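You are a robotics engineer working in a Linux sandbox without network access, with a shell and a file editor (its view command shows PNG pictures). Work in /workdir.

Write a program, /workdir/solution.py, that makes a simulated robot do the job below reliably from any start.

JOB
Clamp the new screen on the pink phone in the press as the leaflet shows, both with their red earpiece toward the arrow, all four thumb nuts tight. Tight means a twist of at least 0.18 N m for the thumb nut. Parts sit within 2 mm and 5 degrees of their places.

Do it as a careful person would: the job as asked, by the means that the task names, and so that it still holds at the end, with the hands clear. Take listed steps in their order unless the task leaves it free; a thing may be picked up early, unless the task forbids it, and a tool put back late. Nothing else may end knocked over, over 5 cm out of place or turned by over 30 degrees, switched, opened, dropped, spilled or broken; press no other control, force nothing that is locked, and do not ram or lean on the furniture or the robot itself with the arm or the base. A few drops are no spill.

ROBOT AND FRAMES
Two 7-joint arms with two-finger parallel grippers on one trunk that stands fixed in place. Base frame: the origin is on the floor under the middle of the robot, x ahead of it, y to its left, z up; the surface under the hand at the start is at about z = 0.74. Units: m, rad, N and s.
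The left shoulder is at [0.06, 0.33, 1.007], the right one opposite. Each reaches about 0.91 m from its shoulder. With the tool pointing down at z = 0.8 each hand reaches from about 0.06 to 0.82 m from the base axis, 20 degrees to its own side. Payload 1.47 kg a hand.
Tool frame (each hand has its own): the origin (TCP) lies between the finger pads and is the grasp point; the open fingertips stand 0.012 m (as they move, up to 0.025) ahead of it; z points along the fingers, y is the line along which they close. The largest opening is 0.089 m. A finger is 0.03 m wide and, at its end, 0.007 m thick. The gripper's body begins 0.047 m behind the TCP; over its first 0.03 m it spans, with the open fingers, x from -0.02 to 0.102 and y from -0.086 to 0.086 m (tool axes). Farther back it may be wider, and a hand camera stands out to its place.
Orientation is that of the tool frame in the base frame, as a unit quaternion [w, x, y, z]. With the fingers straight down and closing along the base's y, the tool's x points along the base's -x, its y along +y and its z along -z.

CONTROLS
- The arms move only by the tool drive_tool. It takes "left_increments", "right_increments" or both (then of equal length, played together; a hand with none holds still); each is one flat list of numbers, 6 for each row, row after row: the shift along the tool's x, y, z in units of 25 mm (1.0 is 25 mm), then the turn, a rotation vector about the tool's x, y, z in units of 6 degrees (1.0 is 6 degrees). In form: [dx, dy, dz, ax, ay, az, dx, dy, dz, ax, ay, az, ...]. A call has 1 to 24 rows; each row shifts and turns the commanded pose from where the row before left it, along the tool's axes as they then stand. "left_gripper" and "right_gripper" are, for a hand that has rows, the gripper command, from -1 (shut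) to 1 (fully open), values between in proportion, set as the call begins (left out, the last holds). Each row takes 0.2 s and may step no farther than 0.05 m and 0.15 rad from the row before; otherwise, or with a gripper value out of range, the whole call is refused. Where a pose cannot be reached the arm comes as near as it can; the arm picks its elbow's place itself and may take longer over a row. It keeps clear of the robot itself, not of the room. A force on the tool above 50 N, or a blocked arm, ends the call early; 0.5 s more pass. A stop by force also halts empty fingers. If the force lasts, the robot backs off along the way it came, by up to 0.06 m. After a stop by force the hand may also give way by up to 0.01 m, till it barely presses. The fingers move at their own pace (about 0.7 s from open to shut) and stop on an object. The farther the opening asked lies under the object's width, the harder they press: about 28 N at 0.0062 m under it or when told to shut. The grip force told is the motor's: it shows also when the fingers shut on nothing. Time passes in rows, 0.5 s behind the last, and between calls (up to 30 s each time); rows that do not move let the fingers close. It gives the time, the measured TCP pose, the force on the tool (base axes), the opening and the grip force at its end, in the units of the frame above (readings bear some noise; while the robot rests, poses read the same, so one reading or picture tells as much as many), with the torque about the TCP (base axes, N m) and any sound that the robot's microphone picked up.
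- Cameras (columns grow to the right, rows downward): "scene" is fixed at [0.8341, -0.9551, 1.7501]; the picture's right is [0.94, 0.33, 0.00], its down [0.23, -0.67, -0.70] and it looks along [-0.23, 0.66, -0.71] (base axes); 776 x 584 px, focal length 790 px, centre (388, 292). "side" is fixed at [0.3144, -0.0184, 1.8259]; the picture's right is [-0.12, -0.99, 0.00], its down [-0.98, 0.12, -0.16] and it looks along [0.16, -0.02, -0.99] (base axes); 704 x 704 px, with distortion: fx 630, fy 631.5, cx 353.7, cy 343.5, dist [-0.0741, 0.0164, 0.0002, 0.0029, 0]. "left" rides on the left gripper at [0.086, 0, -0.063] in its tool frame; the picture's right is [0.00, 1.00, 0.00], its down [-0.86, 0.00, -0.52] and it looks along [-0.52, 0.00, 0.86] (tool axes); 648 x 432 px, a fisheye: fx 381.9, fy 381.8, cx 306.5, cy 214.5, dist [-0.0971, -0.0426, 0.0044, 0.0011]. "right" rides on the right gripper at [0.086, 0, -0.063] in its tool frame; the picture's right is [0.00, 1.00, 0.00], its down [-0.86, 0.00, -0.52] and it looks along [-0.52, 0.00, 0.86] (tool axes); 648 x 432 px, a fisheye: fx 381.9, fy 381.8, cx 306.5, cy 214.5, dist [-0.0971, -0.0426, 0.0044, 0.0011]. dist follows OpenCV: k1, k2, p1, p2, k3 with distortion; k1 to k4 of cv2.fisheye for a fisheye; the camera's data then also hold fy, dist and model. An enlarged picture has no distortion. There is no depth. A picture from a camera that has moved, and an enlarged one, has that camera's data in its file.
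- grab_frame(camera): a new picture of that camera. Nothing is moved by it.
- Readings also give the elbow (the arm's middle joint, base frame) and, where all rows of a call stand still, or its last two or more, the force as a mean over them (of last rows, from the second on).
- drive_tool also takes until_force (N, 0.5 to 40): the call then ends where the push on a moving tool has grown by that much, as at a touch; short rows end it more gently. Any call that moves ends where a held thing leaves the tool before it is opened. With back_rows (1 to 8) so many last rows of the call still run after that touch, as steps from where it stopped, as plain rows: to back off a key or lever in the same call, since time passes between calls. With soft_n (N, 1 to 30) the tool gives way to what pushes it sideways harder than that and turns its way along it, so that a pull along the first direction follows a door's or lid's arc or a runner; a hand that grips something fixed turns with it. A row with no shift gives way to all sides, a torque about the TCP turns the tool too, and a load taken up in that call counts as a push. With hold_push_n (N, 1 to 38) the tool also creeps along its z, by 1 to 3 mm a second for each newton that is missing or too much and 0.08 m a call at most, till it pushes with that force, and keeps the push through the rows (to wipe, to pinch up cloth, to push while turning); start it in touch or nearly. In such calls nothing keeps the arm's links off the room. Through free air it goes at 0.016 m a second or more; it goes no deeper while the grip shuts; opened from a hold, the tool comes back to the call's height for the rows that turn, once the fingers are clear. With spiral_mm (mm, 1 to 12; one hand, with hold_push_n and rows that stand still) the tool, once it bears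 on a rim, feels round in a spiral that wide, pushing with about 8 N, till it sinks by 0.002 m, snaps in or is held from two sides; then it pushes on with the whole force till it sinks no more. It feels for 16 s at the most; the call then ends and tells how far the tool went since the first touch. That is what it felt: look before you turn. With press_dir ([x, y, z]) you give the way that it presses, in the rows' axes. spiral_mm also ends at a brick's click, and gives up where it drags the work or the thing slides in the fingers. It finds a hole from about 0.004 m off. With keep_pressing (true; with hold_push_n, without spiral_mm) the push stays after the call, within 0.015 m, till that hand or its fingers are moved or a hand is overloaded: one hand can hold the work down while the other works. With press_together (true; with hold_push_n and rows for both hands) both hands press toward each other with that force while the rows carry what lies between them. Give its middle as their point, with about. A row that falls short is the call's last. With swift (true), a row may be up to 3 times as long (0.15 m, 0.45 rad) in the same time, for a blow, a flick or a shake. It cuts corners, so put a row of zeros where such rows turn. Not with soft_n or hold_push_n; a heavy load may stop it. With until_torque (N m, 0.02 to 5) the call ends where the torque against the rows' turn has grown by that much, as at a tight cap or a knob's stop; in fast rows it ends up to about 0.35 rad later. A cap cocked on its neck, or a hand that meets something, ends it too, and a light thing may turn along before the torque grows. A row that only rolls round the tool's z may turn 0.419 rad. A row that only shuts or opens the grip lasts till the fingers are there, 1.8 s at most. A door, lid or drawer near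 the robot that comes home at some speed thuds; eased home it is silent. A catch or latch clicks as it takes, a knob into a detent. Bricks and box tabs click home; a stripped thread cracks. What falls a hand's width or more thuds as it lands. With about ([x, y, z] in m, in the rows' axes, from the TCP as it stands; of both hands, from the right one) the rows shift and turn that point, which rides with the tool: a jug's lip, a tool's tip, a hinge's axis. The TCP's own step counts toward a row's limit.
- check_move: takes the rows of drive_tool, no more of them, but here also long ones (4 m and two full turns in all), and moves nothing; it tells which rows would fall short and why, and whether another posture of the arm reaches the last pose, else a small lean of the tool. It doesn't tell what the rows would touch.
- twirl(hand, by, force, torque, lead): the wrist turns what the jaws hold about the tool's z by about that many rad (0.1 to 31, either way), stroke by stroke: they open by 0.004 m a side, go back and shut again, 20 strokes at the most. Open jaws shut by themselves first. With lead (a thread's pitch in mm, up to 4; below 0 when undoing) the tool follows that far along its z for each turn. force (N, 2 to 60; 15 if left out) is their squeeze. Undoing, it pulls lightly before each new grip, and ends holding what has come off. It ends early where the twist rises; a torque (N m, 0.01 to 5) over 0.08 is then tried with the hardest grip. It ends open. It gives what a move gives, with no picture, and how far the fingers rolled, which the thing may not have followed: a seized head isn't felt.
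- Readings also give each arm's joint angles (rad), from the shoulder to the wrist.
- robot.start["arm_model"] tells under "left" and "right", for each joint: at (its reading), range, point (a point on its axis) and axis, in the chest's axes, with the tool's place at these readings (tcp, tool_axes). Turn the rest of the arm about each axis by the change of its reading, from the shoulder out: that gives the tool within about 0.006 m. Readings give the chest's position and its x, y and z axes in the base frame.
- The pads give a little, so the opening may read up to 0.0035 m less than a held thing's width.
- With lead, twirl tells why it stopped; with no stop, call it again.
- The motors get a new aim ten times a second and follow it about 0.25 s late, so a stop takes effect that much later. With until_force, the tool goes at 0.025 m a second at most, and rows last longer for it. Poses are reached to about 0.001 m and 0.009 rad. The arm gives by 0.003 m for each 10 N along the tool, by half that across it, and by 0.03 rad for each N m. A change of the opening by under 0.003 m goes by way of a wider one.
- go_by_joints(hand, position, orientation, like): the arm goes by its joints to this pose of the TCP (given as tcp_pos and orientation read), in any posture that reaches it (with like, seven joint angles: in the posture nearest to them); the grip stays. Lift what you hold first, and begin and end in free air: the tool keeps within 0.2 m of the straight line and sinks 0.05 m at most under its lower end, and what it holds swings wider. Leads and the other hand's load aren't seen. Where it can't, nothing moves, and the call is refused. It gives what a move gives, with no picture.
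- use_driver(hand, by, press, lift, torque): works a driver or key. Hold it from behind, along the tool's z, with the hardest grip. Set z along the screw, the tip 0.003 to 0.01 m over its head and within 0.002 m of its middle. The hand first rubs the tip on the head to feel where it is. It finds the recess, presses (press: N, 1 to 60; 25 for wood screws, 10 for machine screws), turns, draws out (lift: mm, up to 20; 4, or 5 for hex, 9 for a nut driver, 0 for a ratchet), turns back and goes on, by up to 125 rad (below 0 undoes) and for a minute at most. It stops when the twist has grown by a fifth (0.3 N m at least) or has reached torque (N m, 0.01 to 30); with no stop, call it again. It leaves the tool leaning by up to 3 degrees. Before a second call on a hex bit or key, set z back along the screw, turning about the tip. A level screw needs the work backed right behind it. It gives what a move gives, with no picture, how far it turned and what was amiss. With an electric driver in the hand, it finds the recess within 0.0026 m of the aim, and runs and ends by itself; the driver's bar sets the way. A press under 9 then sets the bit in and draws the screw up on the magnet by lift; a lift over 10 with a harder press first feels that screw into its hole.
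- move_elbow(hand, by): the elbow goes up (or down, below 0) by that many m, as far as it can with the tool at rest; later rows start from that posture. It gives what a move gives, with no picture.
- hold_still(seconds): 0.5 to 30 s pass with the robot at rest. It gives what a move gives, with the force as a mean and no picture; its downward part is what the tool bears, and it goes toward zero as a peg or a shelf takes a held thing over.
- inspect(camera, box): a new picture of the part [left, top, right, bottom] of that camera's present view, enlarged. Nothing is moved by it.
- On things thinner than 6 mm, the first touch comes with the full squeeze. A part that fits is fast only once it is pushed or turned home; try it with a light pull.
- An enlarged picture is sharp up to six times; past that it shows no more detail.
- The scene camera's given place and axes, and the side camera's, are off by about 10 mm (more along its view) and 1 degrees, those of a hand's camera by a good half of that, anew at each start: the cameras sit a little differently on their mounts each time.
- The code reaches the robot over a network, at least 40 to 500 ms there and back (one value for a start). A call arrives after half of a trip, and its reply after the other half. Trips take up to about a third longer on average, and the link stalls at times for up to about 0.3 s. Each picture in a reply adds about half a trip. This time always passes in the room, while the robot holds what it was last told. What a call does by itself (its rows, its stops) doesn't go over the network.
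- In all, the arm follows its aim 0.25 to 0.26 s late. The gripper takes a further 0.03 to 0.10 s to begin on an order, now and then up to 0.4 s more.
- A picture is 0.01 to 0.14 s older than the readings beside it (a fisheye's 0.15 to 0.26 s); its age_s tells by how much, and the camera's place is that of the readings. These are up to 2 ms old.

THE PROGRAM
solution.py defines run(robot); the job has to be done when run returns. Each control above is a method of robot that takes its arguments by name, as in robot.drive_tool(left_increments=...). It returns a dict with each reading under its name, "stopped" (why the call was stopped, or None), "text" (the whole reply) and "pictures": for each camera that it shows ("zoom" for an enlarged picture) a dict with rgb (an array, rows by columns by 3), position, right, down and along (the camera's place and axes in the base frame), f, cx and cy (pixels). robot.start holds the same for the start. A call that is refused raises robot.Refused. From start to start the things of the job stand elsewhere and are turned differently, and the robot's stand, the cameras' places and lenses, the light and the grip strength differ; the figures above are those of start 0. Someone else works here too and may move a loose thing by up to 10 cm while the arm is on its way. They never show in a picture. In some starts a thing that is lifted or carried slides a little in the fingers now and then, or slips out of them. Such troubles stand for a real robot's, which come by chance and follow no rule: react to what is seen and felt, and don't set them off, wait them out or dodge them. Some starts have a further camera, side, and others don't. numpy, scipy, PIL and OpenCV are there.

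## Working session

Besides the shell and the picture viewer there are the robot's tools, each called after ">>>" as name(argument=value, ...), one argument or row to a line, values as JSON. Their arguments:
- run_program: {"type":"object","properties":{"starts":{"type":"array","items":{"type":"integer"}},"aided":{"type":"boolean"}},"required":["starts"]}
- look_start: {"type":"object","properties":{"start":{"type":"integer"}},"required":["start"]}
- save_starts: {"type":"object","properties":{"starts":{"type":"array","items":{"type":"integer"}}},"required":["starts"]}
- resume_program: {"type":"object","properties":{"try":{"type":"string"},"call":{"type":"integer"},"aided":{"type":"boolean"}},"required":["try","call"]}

Start 0 reads:
clock: 0.0
left_tcp_pos: [0.5276, 0.3583, 1.0027]
left_orientation: [0.0, 0.0, 1.0, 0.0]
left_wrist_force: [0.0, 1.1, 0.2]
left_ft_torque: [-0.01, 0.0, -0.02]
left_opening: 0.0888
left_grip_force: 0.1
left_joint angles: [-1.539, 0.541, 1.738, 1.937, -0.548, 1.34, -2.777]
left_elbow: [0.1155, 0.472, 1.2635]
right_tcp_pos: [0.4384, -0.1489, 1.0225]
right_orientation: [0.0, 0.0, 1.0, 0.0]
right_wrist_force: [0.8, 0.2, -0.1]
right_ft_torque: [0.02, -0.01, 0.04]
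right_opening: 0.0887
right_grip_force: 0.0
right_joint angles: [1.478, -0.34, -0.904, 2.082, -0.278, 1.286, -2.457]
right_elbow: [0.0936, -0.4005, 1.2923]
chest position: [0.0001, 0.0001, 1.0071]
chest axes: [[1.0, -0.0002, 0.0], [0.0002, 1.0, 0.0], [0.0, 0.0, 1.0]]
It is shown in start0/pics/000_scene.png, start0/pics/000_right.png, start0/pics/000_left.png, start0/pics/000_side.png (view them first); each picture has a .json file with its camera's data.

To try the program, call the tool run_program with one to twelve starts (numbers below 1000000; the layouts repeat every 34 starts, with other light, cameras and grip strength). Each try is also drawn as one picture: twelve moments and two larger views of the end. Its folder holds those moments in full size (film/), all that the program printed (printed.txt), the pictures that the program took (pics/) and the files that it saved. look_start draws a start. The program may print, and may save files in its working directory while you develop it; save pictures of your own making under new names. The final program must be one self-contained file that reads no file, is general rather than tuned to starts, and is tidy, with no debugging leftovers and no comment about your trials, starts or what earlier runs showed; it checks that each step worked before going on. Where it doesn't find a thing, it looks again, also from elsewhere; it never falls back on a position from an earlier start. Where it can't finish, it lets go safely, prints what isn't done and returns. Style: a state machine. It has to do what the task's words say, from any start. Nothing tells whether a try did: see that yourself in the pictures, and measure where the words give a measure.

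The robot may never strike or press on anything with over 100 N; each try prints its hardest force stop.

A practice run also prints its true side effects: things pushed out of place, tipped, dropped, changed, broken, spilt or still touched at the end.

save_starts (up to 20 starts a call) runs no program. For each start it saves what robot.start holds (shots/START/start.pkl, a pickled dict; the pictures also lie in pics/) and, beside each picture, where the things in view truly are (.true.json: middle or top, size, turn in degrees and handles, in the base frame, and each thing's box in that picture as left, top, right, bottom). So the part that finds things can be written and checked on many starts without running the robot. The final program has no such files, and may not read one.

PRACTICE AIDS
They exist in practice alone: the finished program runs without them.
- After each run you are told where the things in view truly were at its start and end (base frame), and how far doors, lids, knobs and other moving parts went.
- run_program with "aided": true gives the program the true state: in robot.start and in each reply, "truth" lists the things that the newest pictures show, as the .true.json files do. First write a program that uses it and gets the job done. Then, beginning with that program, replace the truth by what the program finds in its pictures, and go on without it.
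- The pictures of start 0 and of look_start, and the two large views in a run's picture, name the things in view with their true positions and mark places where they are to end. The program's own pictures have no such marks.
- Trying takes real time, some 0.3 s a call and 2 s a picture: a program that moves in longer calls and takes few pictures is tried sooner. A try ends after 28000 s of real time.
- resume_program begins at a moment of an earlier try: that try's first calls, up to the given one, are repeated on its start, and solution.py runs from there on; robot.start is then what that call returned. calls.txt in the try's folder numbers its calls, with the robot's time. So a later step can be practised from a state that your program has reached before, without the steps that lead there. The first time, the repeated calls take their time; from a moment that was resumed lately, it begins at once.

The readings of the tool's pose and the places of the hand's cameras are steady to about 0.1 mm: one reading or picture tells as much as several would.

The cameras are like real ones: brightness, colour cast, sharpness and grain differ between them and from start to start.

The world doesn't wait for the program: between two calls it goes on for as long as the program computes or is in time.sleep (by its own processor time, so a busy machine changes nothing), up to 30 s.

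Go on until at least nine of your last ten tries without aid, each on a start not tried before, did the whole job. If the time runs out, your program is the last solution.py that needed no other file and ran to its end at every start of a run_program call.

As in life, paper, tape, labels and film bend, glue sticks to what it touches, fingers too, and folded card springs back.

```bash
cd /workdir; ls -laR . | head -50; cat start0/pics/*.json
```

```text
.:
total 16
drwxr-xr-x  4 agent agent 4096 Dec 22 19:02 .
drwxr-xr-x 22 root  root  4096 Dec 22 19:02 ..
drwxr-xr-x  2 agent agent 4096 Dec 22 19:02 pics
drwxr-xr-x  3 agent agent 4096 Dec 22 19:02 start0

./pics:
total 8
drwxr-xr-x 2 agent agent 4096 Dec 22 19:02 .
drwxr-xr-x 4 agent agent 4096 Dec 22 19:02 ..

./start0:
total 12
drwxr-xr-x 3 agent agent 4096 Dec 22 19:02 .
drwxr-xr-x 4 agent agent 4096 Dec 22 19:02 ..
drwxr-xr-x 2 agent agent 4096 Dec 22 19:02 pics

./start0/pics:
total 1812
drwxr-xr-x 2 agent agent   4096 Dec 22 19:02 .
drwxr-xr-x 3 agent agent   4096 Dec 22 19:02 ..
-rw-r--r-- 1 agent agent    274 Jan  1  1970 000_left.json
-rw-r--r-- 1 agent agent 358723 Jan  1  1970 000_left.png
-rw-r--r-- 1 agent agent    273 Jan  1  1970 000_right.json
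-rw-r--r-- 1 agent agent 341875 Jan  1  1970 000_right.png
-rw-r--r-- 1 agent agent    198 Jan  1  1970 000_scene.json
-rw-r--r-- 1 agent agent 552677 Jan  1  1970 000_scene.png
-rw-r--r-- 1 agent agent    278 Jan  1  1970 000_side.json
-rw-r--r-- 1 agent agent 572056 Jan  1  1970 000_side.png
{"position": [0.4405, 0.3586, 1.0653], "right": [0.0003, 1.0, -0.0001], "down": [0.8556, -0.0002, 0.5175], "along": [0.5175, -0.0001, -0.8556], "f": 381.9, "cx": 306.5, "cy": 214.5, "fy": 381.8, "dist": [-0.0971, -0.0426, 0.0044, 0.0011], "model": "fisheye", "age_s": 0.202}{"position": [0.353, -0.1493, 1.0858], "right": [0.0009, 1.0, 0.0001], "down": [0.8557, -0.0009, 0.5176], "along": [0.5176, -0.0004, -0.8557], "f": 381.9, "cx": 306.5, "cy": 214.5, "fy": 381.8, "dist": [-0.0971, -0.0426, 0.0044, 0.0011], "model": "fisheye", "age_s": 0.225}{"position": [0.8341, -0.9551, 1.7501], "right": [0.9443, 0.3291, 0.0], "down": [0.2345, -0.6728, -0.7017], "along": [-0.2309, 0.6626, -0.7125], "f": 790.5, "cx": 388.0, "cy": 292.0, "age_s": 0.022}{"position": [0.3144, -0.0184, 1.8259], "right": [-0.1234, -0.9924, 0.0], "down": [-0.9801, 0.1219, -0.1565], "along": [0.1553, -0.0193, -0.9877], "f": 630.0, "cx": 353.7, "cy": 343.5, "fy": 631.5, "dist": [-0.0741, 0.0164, 0.0002, 0.0029, 0], "model": "radial", "age_s": 0.029}
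```

View /workdir/start0/pics/000_scene.png

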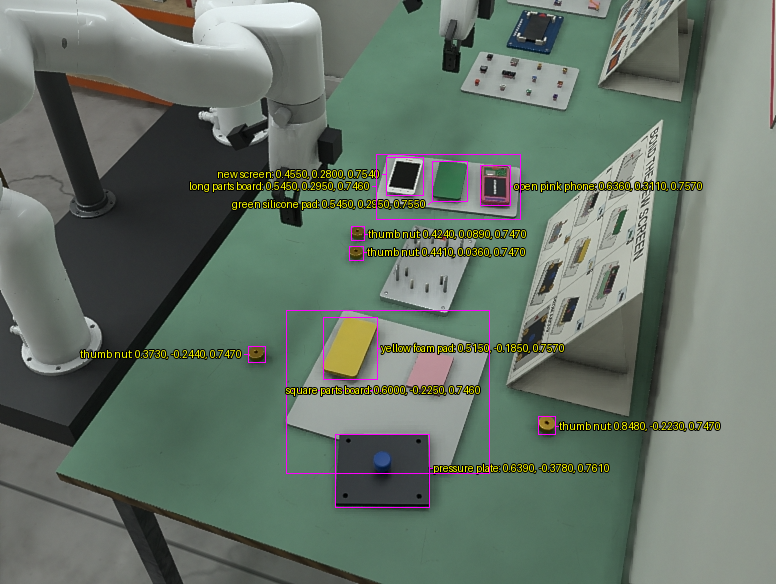

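View /workdir/start0/pics/000_right.png

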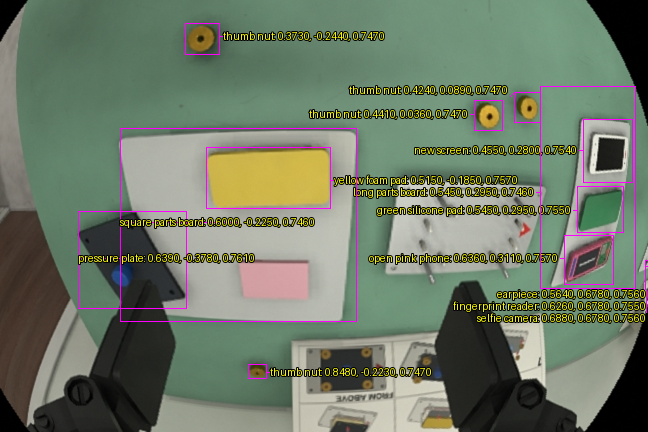

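View /workdir/start0/pics/000_left.png

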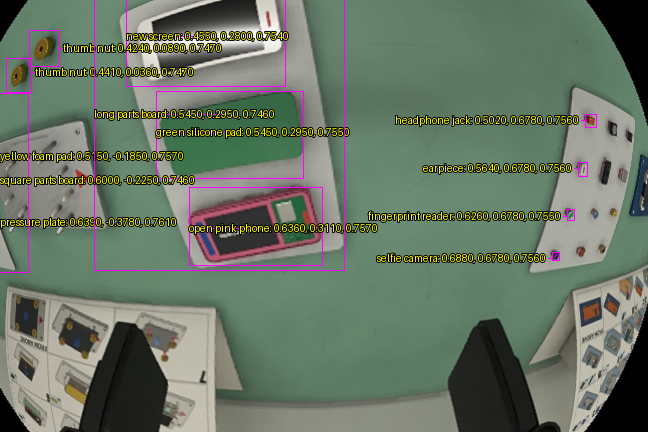

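View /workdir/start0/pics/000_side.png

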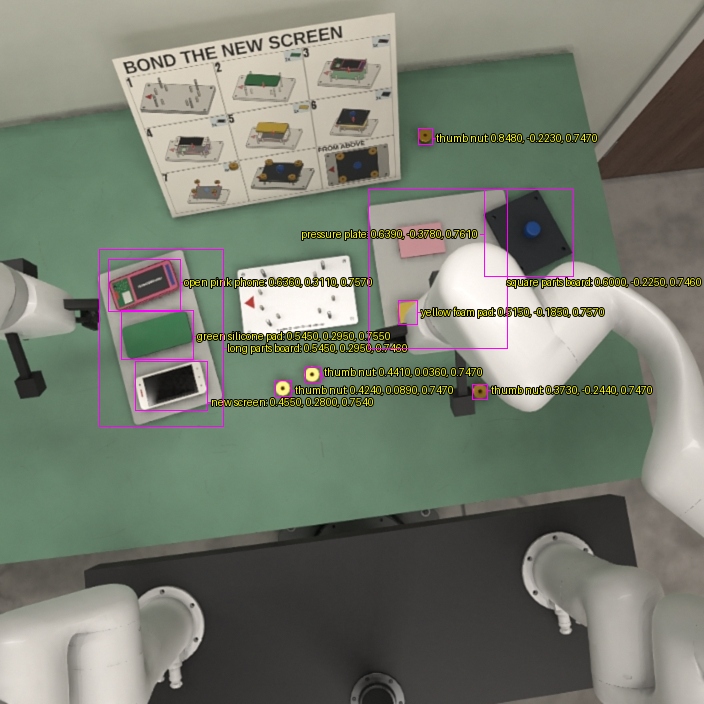

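```bash
cd /workdir; nproc; free -g; python3 -c "import cv2, numpy, scipy, sys; print(cv2.__version__, numpy.__version__, scipy.__version__, sys.version)"; pip list 2>/dev/null | head -50
cat > solution.py <<'EOF'
import numpy as np, pickle
def run(robot):
    s = robot.start
    for k,v in s.items():
        if k!='pictures': print(k, v)
    print({k:{a:b for a,b in v.items() if a!='rgb'} for k,v in s['pictures'].items()})
    for box in ([105,0,410,225],[110,50,220,140],[195,40,310,130],[290,20,400,120],[135,110,245,180],[225,95,325,170],[300,80,405,150],[150,155,250,220],[230,145,330,210],[305,130,405,200],[225,240,370,345],[90,240,230,430],[470,180,580,290]):
        r = robot.inspect(camera='side', box=box)
        print(r['text'])
        print({k:{a:(b if a!='rgb' else b.shape) for a,b in v.items()} for k,v in r['pictures'].items()})
    for box in ([370,215,490,320],[370,140,530,225],[320,420,440,515],[310,305,470,410],[335,220,380,265]):
        r = robot.inspect(camera='scene', box=box)
EOF
```

```text
2
               total        used        free      shared  buff/cache   available
Mem:               3           0           3           0           0           3
Swap:              0           0           0
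4.12.0 2.3.5 1.16.1 3.13.15 (main, Aug  5 2026, 12:25:43) [GCC 15.3.0]
```

>>> run_program(
  starts=[0],
  aided=true,
)

```text
start 0: the program ran to its end; ended at 3 s after 18 calls; force stops 0; side effects: none; picture: runs/001_start0/film.png
truly, at the start (base frame, m): green silicone pad middle [0.545, 0.295, 0.755], turned -82.0 degrees; open pink phone middle [0.636, 0.311, 0.757], turned -76.0 degrees; new screen middle [0.455, 0.28, 0.754], turned -82.0 degrees; yellow foam pad middle [0.515, -0.185, 0.757], turned -88.0 degrees; pressure plate middle [0.639, -0.378, 0.761], turned -162.0 degrees; thumb nut middle [0.373, -0.244, 0.747], turned 63.0 degrees; thumb nut middle [0.424, 0.089, 0.747], turned 87.0 degrees; thumb nut middle [0.848, -0.223, 0.747], turned -32.0 degrees; thumb nut middle [0.441, 0.036, 0.747], turned -156.0 degrees; long parts board middle [0.545, 0.295, 0.746], turned -80.0 degrees; square parts board middle [0.6, -0.225, 0.746], turned -90.0 degrees; headphone jack middle [0.502, 0.678, 0.756], turned -91.0 degrees; earpiece middle [0.564, 0.678, 0.756], turned -91.0 degrees; fingerprint reader middle [0.626, 0.678, 0.755], turned -92.0 degrees; selfie camera middle [0.688, 0.678, 0.756], turned -91.0 degrees
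truly, at the end (base frame, m): green silicone pad middle [0.545, 0.295, 0.755], turned -82.0 degrees; open pink phone middle [0.636, 0.311, 0.757], turned -76.0 degrees; new screen middle [0.455, 0.28, 0.754], turned -82.0 degrees; yellow foam pad middle [0.515, -0.185, 0.757], turned -88.0 degrees; pressure plate middle [0.639, -0.378, 0.761], turned -162.0 degrees; thumb nut middle [0.373, -0.244, 0.747], turned 63.0 degrees; thumb nut middle [0.424, 0.089, 0.747], turned 87.0 degrees; thumb nut middle [0.848, -0.223, 0.747], turned -32.0 degrees; thumb nut middle [0.441, 0.036, 0.747], turned -156.0 degrees; long parts board middle [0.545, 0.295, 0.746], turned -80.0 degrees; square parts board middle [0.6, -0.225, 0.746], turned -90.0 degrees; headphone jack middle [0.502, 0.678, 0.756], turned -91.0 degrees; earpiece middle [0.564, 0.678, 0.756], turned -91.0 degrees; fingerprint reader middle [0.626, 0.678, 0.755], turned -92.0 degrees; selfie camera middle [0.688, 0.678, 0.756], turned -91.0 degrees
f its own
{'zoom': {'position': array([ 0.3144, -0.0184,  1.8259]), 'right': array([-0.1234, -0.9924,  0.    ]), 'down': array([-0.9801,  0.1219, -0.1565]), 'along': array([ 0.1553, -0.0193, -0.9877]), 'f': 4342.3, 'cx': 904.1, 'cy': 1820.0, 'age_s': 0.028, 'rgb': (704, 704, 3)}}
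6.61 times; it has an f, cx and cy of its own
{'zoom': {'position': array([ 0.3144, -0.0184,  1.8259]), 'right': array([-0.1234, -0.9924,  0.    ]), 'down': array([-0.9801,  0.1219, -0.1565]), 'along': array([ 0.1553, -0.0193, -0.9877]), 'f': 4167.0, 'cx': 362.4, 'cy': 1876.7, 'age_s': 0.054, 'rgb': (704, 704, 3)}}
6.84 times; it has an f, cx and cy of its own
{'zoom': {'position': array([ 0.3144, -0.0184,  1.8259]), 'right': array([-0.1234, -0.9924,  0.    ]), 'down': array([-0.9801,  0.1219, -0.1565]), 'along': array([ 0.1553, -0.0193, -0.9877]), 'f': 4306.1, 'cx': 1417.9, 'cy': 1429.0, 'age_s': 0.027, 'rgb': (704, 704, 3)}}
6.93 times; it has an f, cx and cy of its own
{'zoom': {'position': array([ 0.3144, -0.0184,  1.8259]), 'right': array([-0.1234, -0.9924,  0.    ]), 'down': array([-0.9801,  0.1219, -0.1565]), 'along': array([ 0.1553, -0.0193, -0.9877]), 'f': 4368.0, 'cx': 869.5, 'cy': 1509.7, 'age_s': 0.024, 'rgb': (704, 704, 3)}}
6.97 times; it has an f, cx and cy of its own
{'zoom': {'position': array([ 0.3144, -0.0184,  1.8259]), 'right': array([-0.1234, -0.9924,  0.    ]), 'down': array([-0.9801,  0.1219, -0.1565]), 'along': array([ 0.1553, -0.0193, -0.9877]), 'f': 4394.0, 'cx': 344.4, 'cy': 1602.9, 'age_s': 0.03, 'rgb': (704, 704, 3)}}
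4.82 times; it has an f, cx and cy of its own
{'zoom': {'position': array([ 0.3144, -0.0184,  1.8259]), 'right': array([-0.1234, -0.9924,  0.    ]), 'down': array([-0.9801,  0.1219, -0.1565]), 'along': array([ 0.1553, -0.0193, -0.9877]), 'f': 3038.8, 'cx': 625.2, 'cy': 599.1, 'age_s': 0.046, 'rgb': (704, 704, 3)}}
3.65 times; it has an f, cx and cy of its own
{'zoom': {'position': array([ 0.3144, -0.0184,  1.8259]), 'right': array([-0.1234, -0.9924,  0.    ]), 'down': array([-0.9801,  0.1219, -0.1565]), 'along': array([ 0.1553, -0.0193, -0.9877]), 'f': 2299.8, 'cx': 1069.4, 'cy': 383.7, 'age_s': 0.029, 'rgb': (704, 704, 3)}}
6.27 times; it has an f, cx and cy of its own
{'zoom': {'position': array([ 0.3144, -0.0184,  1.8259]), 'right': array([-0.1234, -0.9924,  0.    ]), 'down': array([-0.9801,  0.1219, -0.1565]), 'along': array([ 0.1553, -0.0193, -0.9877]), 'f': 3950.2, 'cx': -730.5, 'cy': 1037.6, 'age_s': 0.036, 'rgb': (704, 704, 3)}}
```

>>> save_starts(
  starts=[0,1,2,3,4,5,6,7,8,9,10,11,12,13,14,15,16],
)

```text
shots/0: start.pkl, pics/000_scene.true.json, pics/000_right.true.json, pics/000_left.true.json, pics/000_side.true.json
shots/1: start.pkl, pics/000_scene.true.json, pics/000_right.true.json, pics/000_left.true.json, pics/000_side.true.json
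shots/2: start.pkl, pics/000_scene.true.json, pics/000_right.true.json, pics/000_left.true.json, pics/000_side.true.json
shots/3: start.pkl, pics/000_scene.true.json, pics/000_right.true.json, pics/000_left.true.json, pics/000_side.true.json
shots/4: start.pkl, pics/000_scene.true.json, pics/000_right.true.json, pics/000_left.true.json, pics/000_side.true.json
shots/5: start.pkl, pics/000_scene.true.json, pics/000_right.true.json, pics/000_left.true.json, pics/000_side.true.json
shots/6: start.pkl, pics/000_scene.true.json, pics/000_right.true.json, pics/000_left.true.json, pics/000_side.true.json
shots/7: start.pkl, pics/000_scene.true.json, pics/000_right.true.json, pics/000_left.true.json, pics/000_side.true.json
shots/8: start.pkl, pics/000_scene.true.json, pics/000_right.true.json, pics/000_left.true.json, pics/000_side.true.json
shots/9: start.pkl, pics/000_scene.true.json, pics/000_right.true.json, pics/000_left.true.json, pics/000_side.true.json
shots/10: start.pkl, pics/000_scene.true.json, pics/000_right.true.json, pics/000_left.true.json, pics/000_side.true.json
shots/11: start.pkl, pics/000_scene.true.json, pics/000_right.true.json, pics/000_left.true.json, pics/000_side.true.json
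shots/12: start.pkl, pics/000_scene.true.json, pics/000_right.true.json, pics/000_left.true.json, pics/000_side.true.json
shots/13: start.pkl, pics/000_scene.true.json, pics/000_right.true.json, pics/000_left.true.json, pics/000_side.true.json
shots/14: start.pkl, pics/000_scene.true.json, pics/000_right.true.json, pics/000_left.true.json, pics/000_side.true.json
shots/15: start.pkl, pics/000_scene.true.json, pics/000_right.true.json, pics/000_left.true.json, pics/000_side.true.json
shots/16: start.pkl, pics/000_scene.true.json, pics/000_right.true.json, pics/000_left.true.json, pics/000_side.true.json
```

```bash
cd /workdir; ls runs/001_start0 runs/001_start0/pics; head -c 9000 runs/001_start0/printed.txt; cat shots/0/pics/000_scene.true.json
```

```text
runs/001_start0:
calls.txt
film
film.png
pics
printed.txt
solution.py

runs/001_start0/pics:
000_left.json
000_left.png
000_right.json
000_right.png
000_scene.json
000_scene.png
000_side.json
000_side.png
001_zoom.json
001_zoom.png
002_zoom.json
002_zoom.png
003_zoom.json
003_zoom.png
004_zoom.json
004_zoom.png
005_zoom.json
005_zoom.png
006_zoom.json
006_zoom.png
007_zoom.json
007_zoom.png
008_zoom.json
008_zoom.png
009_zoom.json
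009_zoom.png
010_zoom.json
010_zoom.png
011_zoom.json
011_zoom.png
012_zoom.json
012_zoom.png
013_zoom.json
013_zoom.png
014_zoom.json
014_zoom.png
015_zoom.json
015_zoom.png
016_zoom.json
016_zoom.png
017_zoom.json
017_zoom.png
018_zoom.json
018_zoom.png
stopped None
text clock: 0.0
left_tcp_pos: [0.5276, 0.3583, 1.0027]
left_orientation: [0.0, 0.0, 1.0, 0.0]
left_wrist_force: [0.0, 1.1, 0.2]
left_ft_torque: [-0.01, 0.0, -0.02]
left_opening: 0.0888
left_grip_force: 0.1
left_joint angles: [-1.539, 0.541, 1.738, 1.937, -0.548, 1.34, -2.777]
left_elbow: [0.1155, 0.472, 1.2635]
right_tcp_pos: [0.4384, -0.1489, 1.0225]
right_orientation: [0.0, 0.0, 1.0, 0.0]
right_wrist_force: [0.8, 0.2, -0.1]
right_ft_torque: [0.02, -0.01, 0.04]
right_opening: 0.0887
right_grip_force: 0.0
right_joint angles: [1.478, -0.34, -0.904, 2.082, -0.278, 1.286, -2.457]
right_elbow: [0.0936, -0.4005, 1.2923]
chest position: [0.0001, 0.0001, 1.0071]
chest axes: [[1.0, -0.0002, 0.0], [0.0002, 1.0, 0.0], [0.0, 0.0, 1.0]]
clock 0.0
left_tcp_pos [0.5276, 0.3583, 1.0027]
left_orientation [0.0, 0.0, 1.0, 0.0]
left_wrist_force [0.0, 1.1, 0.2]
left_ft_torque [-0.01, 0.0, -0.02]
left_opening 0.0888
left_grip_force 0.1
left_joint angles [-1.539, 0.541, 1.738, 1.937, -0.548, 1.34, -2.777]
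left_elbow [0.1155, 0.472, 1.2635]
right_tcp_pos [0.4384, -0.1489, 1.0225]
right_orientation [0.0, 0.0, 1.0, 0.0]
right_wrist_force [0.8, 0.2, -0.1]
right_ft_torque [0.02, -0.01, 0.04]
right_opening 0.0887
right_grip_force 0.0
right_joint angles [1.478, -0.34, -0.904, 2.082, -0.278, 1.286, -2.457]
right_elbow [0.0936, -0.4005, 1.2923]
chest position [0.0001, 0.0001, 1.0071]
chest axes [[1.0, -0.0002, 0.0], [0.0002, 1.0, 0.0], [0.0, 0.0, 1.0]]
truth [{'name': 'green silicone pad', 'centre': [0.545, 0.295, 0.755], 'size': [0.118, 0.058, 0.005], 'yaw': -82.0, 'tilt': 0, 'foot_top_z': [0.753, 0.758]}, {'name': 'open pink phone', 'centre': [0.636, 0.311, 0.757], 'size': [0.118, 0.058, 0.008], 'yaw': -76.0, 'tilt': 0, 'foot_top_z': [0.753, 0.761]}, {'name': 'new screen', 'centre': [0.455, 0.28, 0.754], 'size': [0.118, 0.058, 0.003], 'yaw': -82.0, 'tilt': 0, 'foot_top_z': [0.753, 0.756]}, {'name': 'yellow foam pad', 'centre': [0.515, -0.185, 0.757], 'size': [0.118, 0.058, 0.008], 'yaw': -88.0, 'tilt': 0, 'foot_top_z': [0.753, 0.761]}, {'name': 'pressure plate', 'centre': [0.639, -0.378, 0.761], 'size': [0.132, 0.112, 0.034], 'yaw': -162.0, 'tilt': 3, 'foot_top_z': [0.74, 0.783]}, {'name': 'thumb nut', 'centre': [0.373, -0.244, 0.747], 'size': [0.026, 0.026, 0.015], 'yaw': 63.0, 'tilt': 0, 'foot_top_z': [0.74, 0.755]}, {'name': 'thumb nut', 'centre': [0.424, 0.089, 0.747], 'size': [0.026, 0.026, 0.015], 'yaw': 87.0, 'tilt': 0, 'foot_top_z': [0.74, 0.755]}, {'name': 'thumb nut', 'centre': [0.848, -0.223, 0.747], 'size': [0.026, 0.026, 0.015], 'yaw': -32.0, 'tilt': 0, 'foot_top_z': [0.74, 0.755]}, {'name': 'thumb nut', 'centre': [0.441, 0.036, 0.747], 'size': [0.026, 0.026, 0.015], 'yaw': -156.0, 'tilt': 0, 'foot_top_z': [0.74, 0.755]}, {'name': 'long parts board', 'centre': [0.545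, 0.295, 0.746], 'size': [0.16, 0.28, 0.013], 'yaw': -80.0, 'tilt': 0, 'foot_top_z': [0.74, 0.753]}, {'name': 'square parts board', 'centre': [0.6, -0.225, 0.746], 'size': [0.25, 0.26, 0.013], 'yaw': -90.0, 'tilt': 0, 'foot_top_z': [0.74, 0.753]}, {'name': 'headphone jack', 'centre': [0.502, 0.678, 0.756], 'size': [0.013, 0.009, 0.005], 'yaw': -91.0, 'tilt': 0, 'foot_top_z': [0.753, 0.758]}, {'name': 'earpiece', 'centre': [0.564, 0.678, 0.756], 'size': [0.009, 0.013, 0.005], 'yaw': -91.0, 'tilt': 0, 'foot_top_z': [0.753, 0.758]}, {'name': 'fingerprint reader', 'centre': [0.626, 0.678, 0.755], 'size': [0.012, 0.012, 0.004], 'yaw': -92.0, 'tilt': 0, 'foot_top_z': [0.753, 0.757]}, {'name': 'selfie camera', 'centre': [0.688, 0.678, 0.756], 'size': [0.01, 0.01, 0.005], 'yaw': -91.0, 'tilt': 0, 'foot_top_z': [0.753, 0.758]}]
arm_model {'left': {'at': [-1.5399, 0.54053, 1.73835, 1.93766, -0.54856, 1.34076, -2.77734], 'range': [[-3.05433, 3.05433], [-2.02458, 2.05949], [-3.05433, 3.05433], [-0.05236, 3.15905], [-3.05433, 3.05433], [-1.65806, 3.10669], [-3.05433, 3.05433]], 'point': [[0.06, 0.33, 0.0], [0.06, 0.33, 0.0], [0.0647, 0.4807, 0.2512], [0.1162, 0.4716, 0.2557], [0.4563, 0.3854, 0.2422], [0.4563, 0.3854, 0.2422], [0.5274, 0.3584, 0.1453]], 'axis': [[0.0, 0.0, -1.0], [-0.9995, 0.0308, 0.0], [-0.0159, -0.5144, -0.8574], [0.1927, 0.8399, -0.5074], [-0.9101, 0.3463, 0.2275], [0.3557, 0.9346, 0.0003], [-0.0006, -0.0001, 1.0]], 'slides': [False, False, False, False, False, False, False], 'tcp': [0.5275, 0.3584, -0.0045], 'tool_axes': [[-1.0, -0.0006, -0.0006], [-0.0006, 1.0, 0.0001], [0.0006, 0.0001, -1.0]]}, 'right': {'at': [1.47794, -0.34121, -0.90356, 2.0827, -0.27751, 1.28561, -2.45777], 'range': [[-3.05433, 3.05433], [-2.02458, 2.05949], [-3.05433, 3.05433], [-0.05236, 3.15905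], [-3.05433, 3.05433], [-1.65806, 3.10669], [-3.05433, 3.05433]], 'point': [[0.06, -0.33, 0.0], [0.06, -0.33, 0.0], [0.0509, -0.4276, 0.2761], [0.0948, -0.4009, 0.287], [0.3793, -0.1966, 0.2623], [0.3793, -0.1966, 0.2623], [0.4383, -0.1486, 0.1653]], 'axis': [[0.0, 0.0, 1.0], [-0.9957, 0.0926, 0.0], [-0.031, -0.3331, 0.9424], [-0.5476, 0.7944, 0.2628], [0.7442, 0.606, -0.281], [-0.6315, 0.7754, -0.0001], [0.0003, 0.0001, -1.0]], 'slides': [False, False, False, False, False, False, False], 'tcp': [0.4383, -0.1486, 0.0155], 'tool_axes': [[-1.0, 0.0003, -0.0003], [0.0003, 1.0, 0.0001], [0.0003, 0.0001, -1.0]]}}
{'scene': {'position': array([ 0.8341, -0.9551,  1.7501]), 'right': array([0.9443, 0.3291, 0.    ]), 'down': array([ 0.2345, -0.6728, -0.7017]), 'along': array([-0.2309,  0.6626, -0.7125]), 'f': 790.5, 'cx': 388.0, 'cy': 292.0, 'age_s': 0.022}, 'right': {'position': array([ 0.353 , -0.1493,  1.0858]), 'right': array([9.e-04, 1.e+00, 1.e-04]), 'down': array([ 0.8557, -0.0009,  0.5176]), 'along': array([ 5.176e-01, -4.000e-04, -8.557e-01]), 'f': 381.9, 'cx': 306.5, 'cy': 214.5, 'fy': 381.8, 'dist': array([-0.0971, -0.0426,  0.0044,  0.0011]), 'model': 'fisheye', 'age_s': 0.225}, 'left': {'position': array([0.4405, 0.3586, 1.0653]), 'right': array([ 3.e-04,  1.e+00, -1.e-04]), 'down': array([ 8.556e-01, -2.000e-04,  5.175e-01]), 'along': array([ 5.175e-01, -1.000e-04, -8.556e-01]), 'f': 381.9, 'cx': 306.5, 'cy': 214.5, 'fy': 381.8, 'dist': array([-0.0971, -0.0426,  0.0044,  0.0011]), 'model': 'fisheye', 'age_s': 0.202}, 'side': {'position': array([ 0.3144, -0.0184,  1.8259]), 'right': array([-0.1234, -0.9924,  0.    ]), 'down': array([-0.9801,  0.1219, -0.1565]), 'along': array([ 0.1553, -0.0193, -0.9877]), 'f': 630.0, 'cx': 353.7, 'cy': 343.5, 'fy': 631.5, 'dist': array([-0.0741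,  0.0164,  0.0002,  0.0029,  0.    ]), 'model': 'radial', 'age_s': 0.029}}
2.23 times; it has an f, cx and cy of its own
{'zoom': {'position': array([ 0.3144, -0.0184,  1.8259]), 'right': array([-0.1234, -0.9924,  0.    ]), 'down': array([-0.9801,  0.1219, -0.1565]), 'along': array([ 0.1553, -0.0193, -0.9877]), 'f': 1405.7, 'cx': 576.9, 'cy': 843.3, 'age_s': 0.026, 'rgb': (704, 704, 3)}}
6.07 times; it has an f, cx and cy of its own
{'zoom': {'position': array([ 0.3144, -0.0184,  1.8259]), 'right': array([-0.1234, -0.9924,  0.    ]), 'down': array([-0.9801,  0.1219, -0.1565]), 'along': array([ 0.1553, -0.0193, -0.9877]), 'f': 3821.6, 'cx': 1526.7, 'cy': 1889.9, 'age_s': 0.042, 'rgb': (704, 704, 3)}}
5.93 times; it has an f, cx and cy of its own
{'zoom': {'position': array([ 0.3144, -0.0184,  1.8259]), 'right': array([-0.1234, -0.9924,  0.    ]), 'down': array([-0.9801,  0.1219, -0.1565]), 'along': array([ 0.1553, -0.0193, -0.9877]), 'f': 3735.8, 'cx': 966.8, 'cy': 1908.4, 'age_s': 0.055, 'rgb': (704, 704, 3)}}
6.28 times; it has an f, cx and cy of its own
{'zoom': {'position': array([ 0.3144, -0.0184,  1.8259]), 'right': array([-0.1234, -0.9924,  0.    ]), 'down': array([-0.9801,  0.1219, -0.1565]), 'along': array([ 0.1553, -0.0193, -0.9877]), 'f': 3953.3, 'cx': 411.2, 'cy': 2092.0, 'age_s': 0.038, 'rgb': (704, 704, 3)}}
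6.17 times; it has an f, cx and cy of its own
{'zoom': {'position': array([ 0.3144, -0.0184,  1.8259]), 'right': array([-0.1234, -0.9924,  0.    ]), 'down': array([-0.9801,  0.1219, -0.1565]), 'along': array([ 0.1553, -0.0193, -0.9877]), 'f': 3887.8, 'cx': 1381.4, 'cy': 1593.7, 'age_s': 0.055, 'rgb': (704, 704, 3)}}
6.89 times; it has an f, cx and cy of its own
{'zoom': {'position': array([ 0.3144, -0.0184,  1.8259]), 'right': array([-0.1234, -0.9924,  0.    ]), 'down': array([-0.9801,  0.1219, -0.1565]), 'along': array([ 0.1553, -0.0193, -0.9877]), 'f': 4342.3, 'cx': 904.1, 'cy': 1820.0, 'age_s': 0.028, 'rgb': (704, 704, 3)}}
6.61 times; it has an f, cx and cy of its own
{'zoom': {'position': array([ 0.3144, -0.0184,  1.8259]), 'right': array([-0.1234, -0.9924,  0.    ]), 'down': array([-0.9801,  0.1219, -0.1565]), 'along': array([ 0.1553, -0.0193, -0.9877]), 'f': 4167.0, 'cx': 362.4, 'cy': 1876.7, 'age_s': 0.054, 'rgb': (704, 704, 3)}}
6.84 times; it has an f, cx and cy of its own
{'zoom': {'position': array([ 0.3144, -0.0184,  1.8259]), 'right': array([-0.1234, -0.9924,  0.    ]), 'down': array([-0.9801,  0.1219, -0.1565]), 'along': array([ 0.1553, -0.0193, -0.9877]), 'f': 4306.1, 'cx': 1417.9, 'cy': {"time_s": 0.0, "things": [{"name": "green silicone pad", "centre": [0.545, 0.295, 0.755], "size": [0.118, 0.058, 0.005], "yaw": -82.0, "tilt": 0, "foot_top_z": [0.753, 0.758], "box": [432, 161, 467, 201]}, {"name": "open pink phone", "centre": [0.636, 0.311, 0.757], "size": [0.118, 0.058, 0.008], "yaw": -76.0, "tilt": 0, "foot_top_z": [0.753, 0.761], "box": [480, 165, 510, 205]}, {"name": "new screen", "centre": [0.455, 0.28, 0.754], "size": [0.118, 0.058, 0.003], "yaw": -82.0, "tilt": 0, "foot_top_z": [0.753, 0.756], "box": [386, 157, 423, 195]}, {"name": "yellow foam pad",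 "centre": [0.515, -0.185, 0.757], "size": [0.118, 0.058, 0.008], "yaw": -88.0, "tilt": 0, "foot_top_z": [0.753, 0.761], "box": [323, 317, 377, 379]}, {"name": "pressure plate", "centre": [0.639, -0.378, 0.761], "size": [0.132, 0.112, 0.034], "yaw": -162.0, "tilt": 3, "foot_top_z": [0.74, 0.783], "box": [335, 434, 429, 507]}, {"name": "thumb nut", "centre": [0.373, -0.244, 0.747], "size": [0.026, 0.026, 0.015], "yaw": 63.0, "tilt": 0, "foot_top_z": [0.74, 0.755], "box": [248, 346, 265, 362]}, {"name": "thumb nut", "centre": [0.424, 0.089, 0.747], "size": [0.026, 0.026, 0.015], "yaw": 87.0, "tilt": 0, "foot_top_z": [0.74, 0.755], "box": [351, 226, 364, 240]}, {"name": "thumb nut", "centre": [0.848, -0.223, 0.747], "size": [0.026, 0.026, 0.015], "yaw": -32.0, "tilt": 0, "foot_top_z": [0.74, 0.755], "box": [538, 416, 555, 434]}, {"name": "thumb nut", "centre": [0.441, 0.036, 0.747], "size": [0.026, 0.026, 0.015], "yaw": -156.0, "tilt": 0, "foot_top_z": [0.74, 0.755], "box": [349, 246, 363, 260]}, {"name": "long parts board", "centre": [0.545, 0.295, 0.746], "size": [0.16, 0.28, 0.013], "yaw": -80.0, "tilt": 0, "foot_top_z": [0.74, 0.753], "box": [376, 154, 520, 219]}, {"name": "square parts board", "centre": [0.6, -0.225, 0.746], "size": [0.25, 0.26, 0.013], "yaw": -90.0, "tilt": 0, "foot_top_z": [0.74, 0.753], "box": [286, 310, 489, 473]}, {"name": "headphone jack", "centre": [0.502, 0.678, 0.756], "size": [0.013, 0.009, 0.005], "yaw": -91.0, "tilt": 0, "foot_top_z": [0.753, 0.758]}, {"name": "earpiece", "centre": [0.564, 0.678, 0.756], "size": [0.009, 0.013, 0.005], "yaw": -91.0, "tilt": 0, "foot_top_z": [0.753, 0.758]}, {"name": "fingerprint reader", "centre": [0.626, 0.678, 0.755], "size": [0.012, 0.012, 0.004], "yaw": -92.0, "tilt": 0, "foot_top_z": [0.753, 0.757]}, {"name":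 "selfie camera", "centre": [0.688, 0.678, 0.756], "size": [0.01, 0.01, 0.005], "yaw": -91.0, "tilt": 0, "foot_top_z": [0.753, 0.758]}]}
```

View /workdir/runs/001_start0/pics/001_zoom.png

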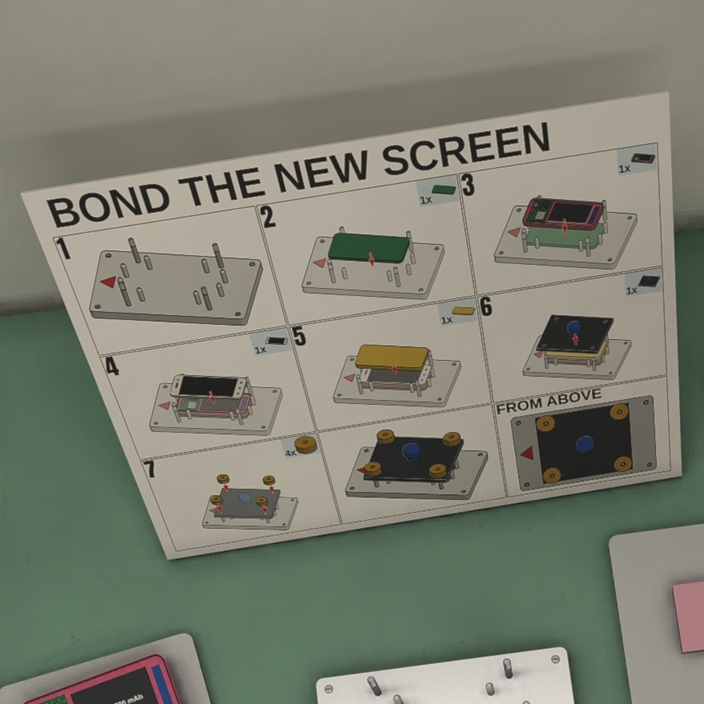

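```bash
cd /workdir; cat > mont.py <<'EOF'
import sys, cv2, numpy as np
def mont(files, out, cols=3, w=None):
    ims=[cv2.imread(f) if isinstance(f,str) else f for f in files]
    if w: ims=[cv2.resize(i,(w,int(i.shape[0]*w/i.shape[1])),interpolation=cv2.INTER_AREA) for i in ims]
    H=max(i.shape[0] for i in ims); W=max(i.shape[1] for i in ims)
    rows=(len(ims)+cols-1)//cols
    M=np.zeros((rows*H,cols*W,3),np.uint8)
    for k,i in enumerate(ims):
        M[k//cols*H:k//cols*H+i.shape[0],k%cols*W:k%cols*W+i.shape[1]]=i
    cv2.imwrite(out,M)
if __name__=='__main__':
    mont(sys.argv[4:],sys.argv[1],int(sys.argv[2]),int(sys.argv[3]) or None)
EOF
mkdir -p v; P=runs/001_start0/pics; python3 mont.py v/a.png 3 560 $P/00{2,3,4,5,6,7,8,9}_zoom.png $P/010_zoom.png;  python3 mont.py v/b.png 3 560 $P/01{1,2,3,4,5,6,7,8}_zoom.png
```

```text
(no output)
```

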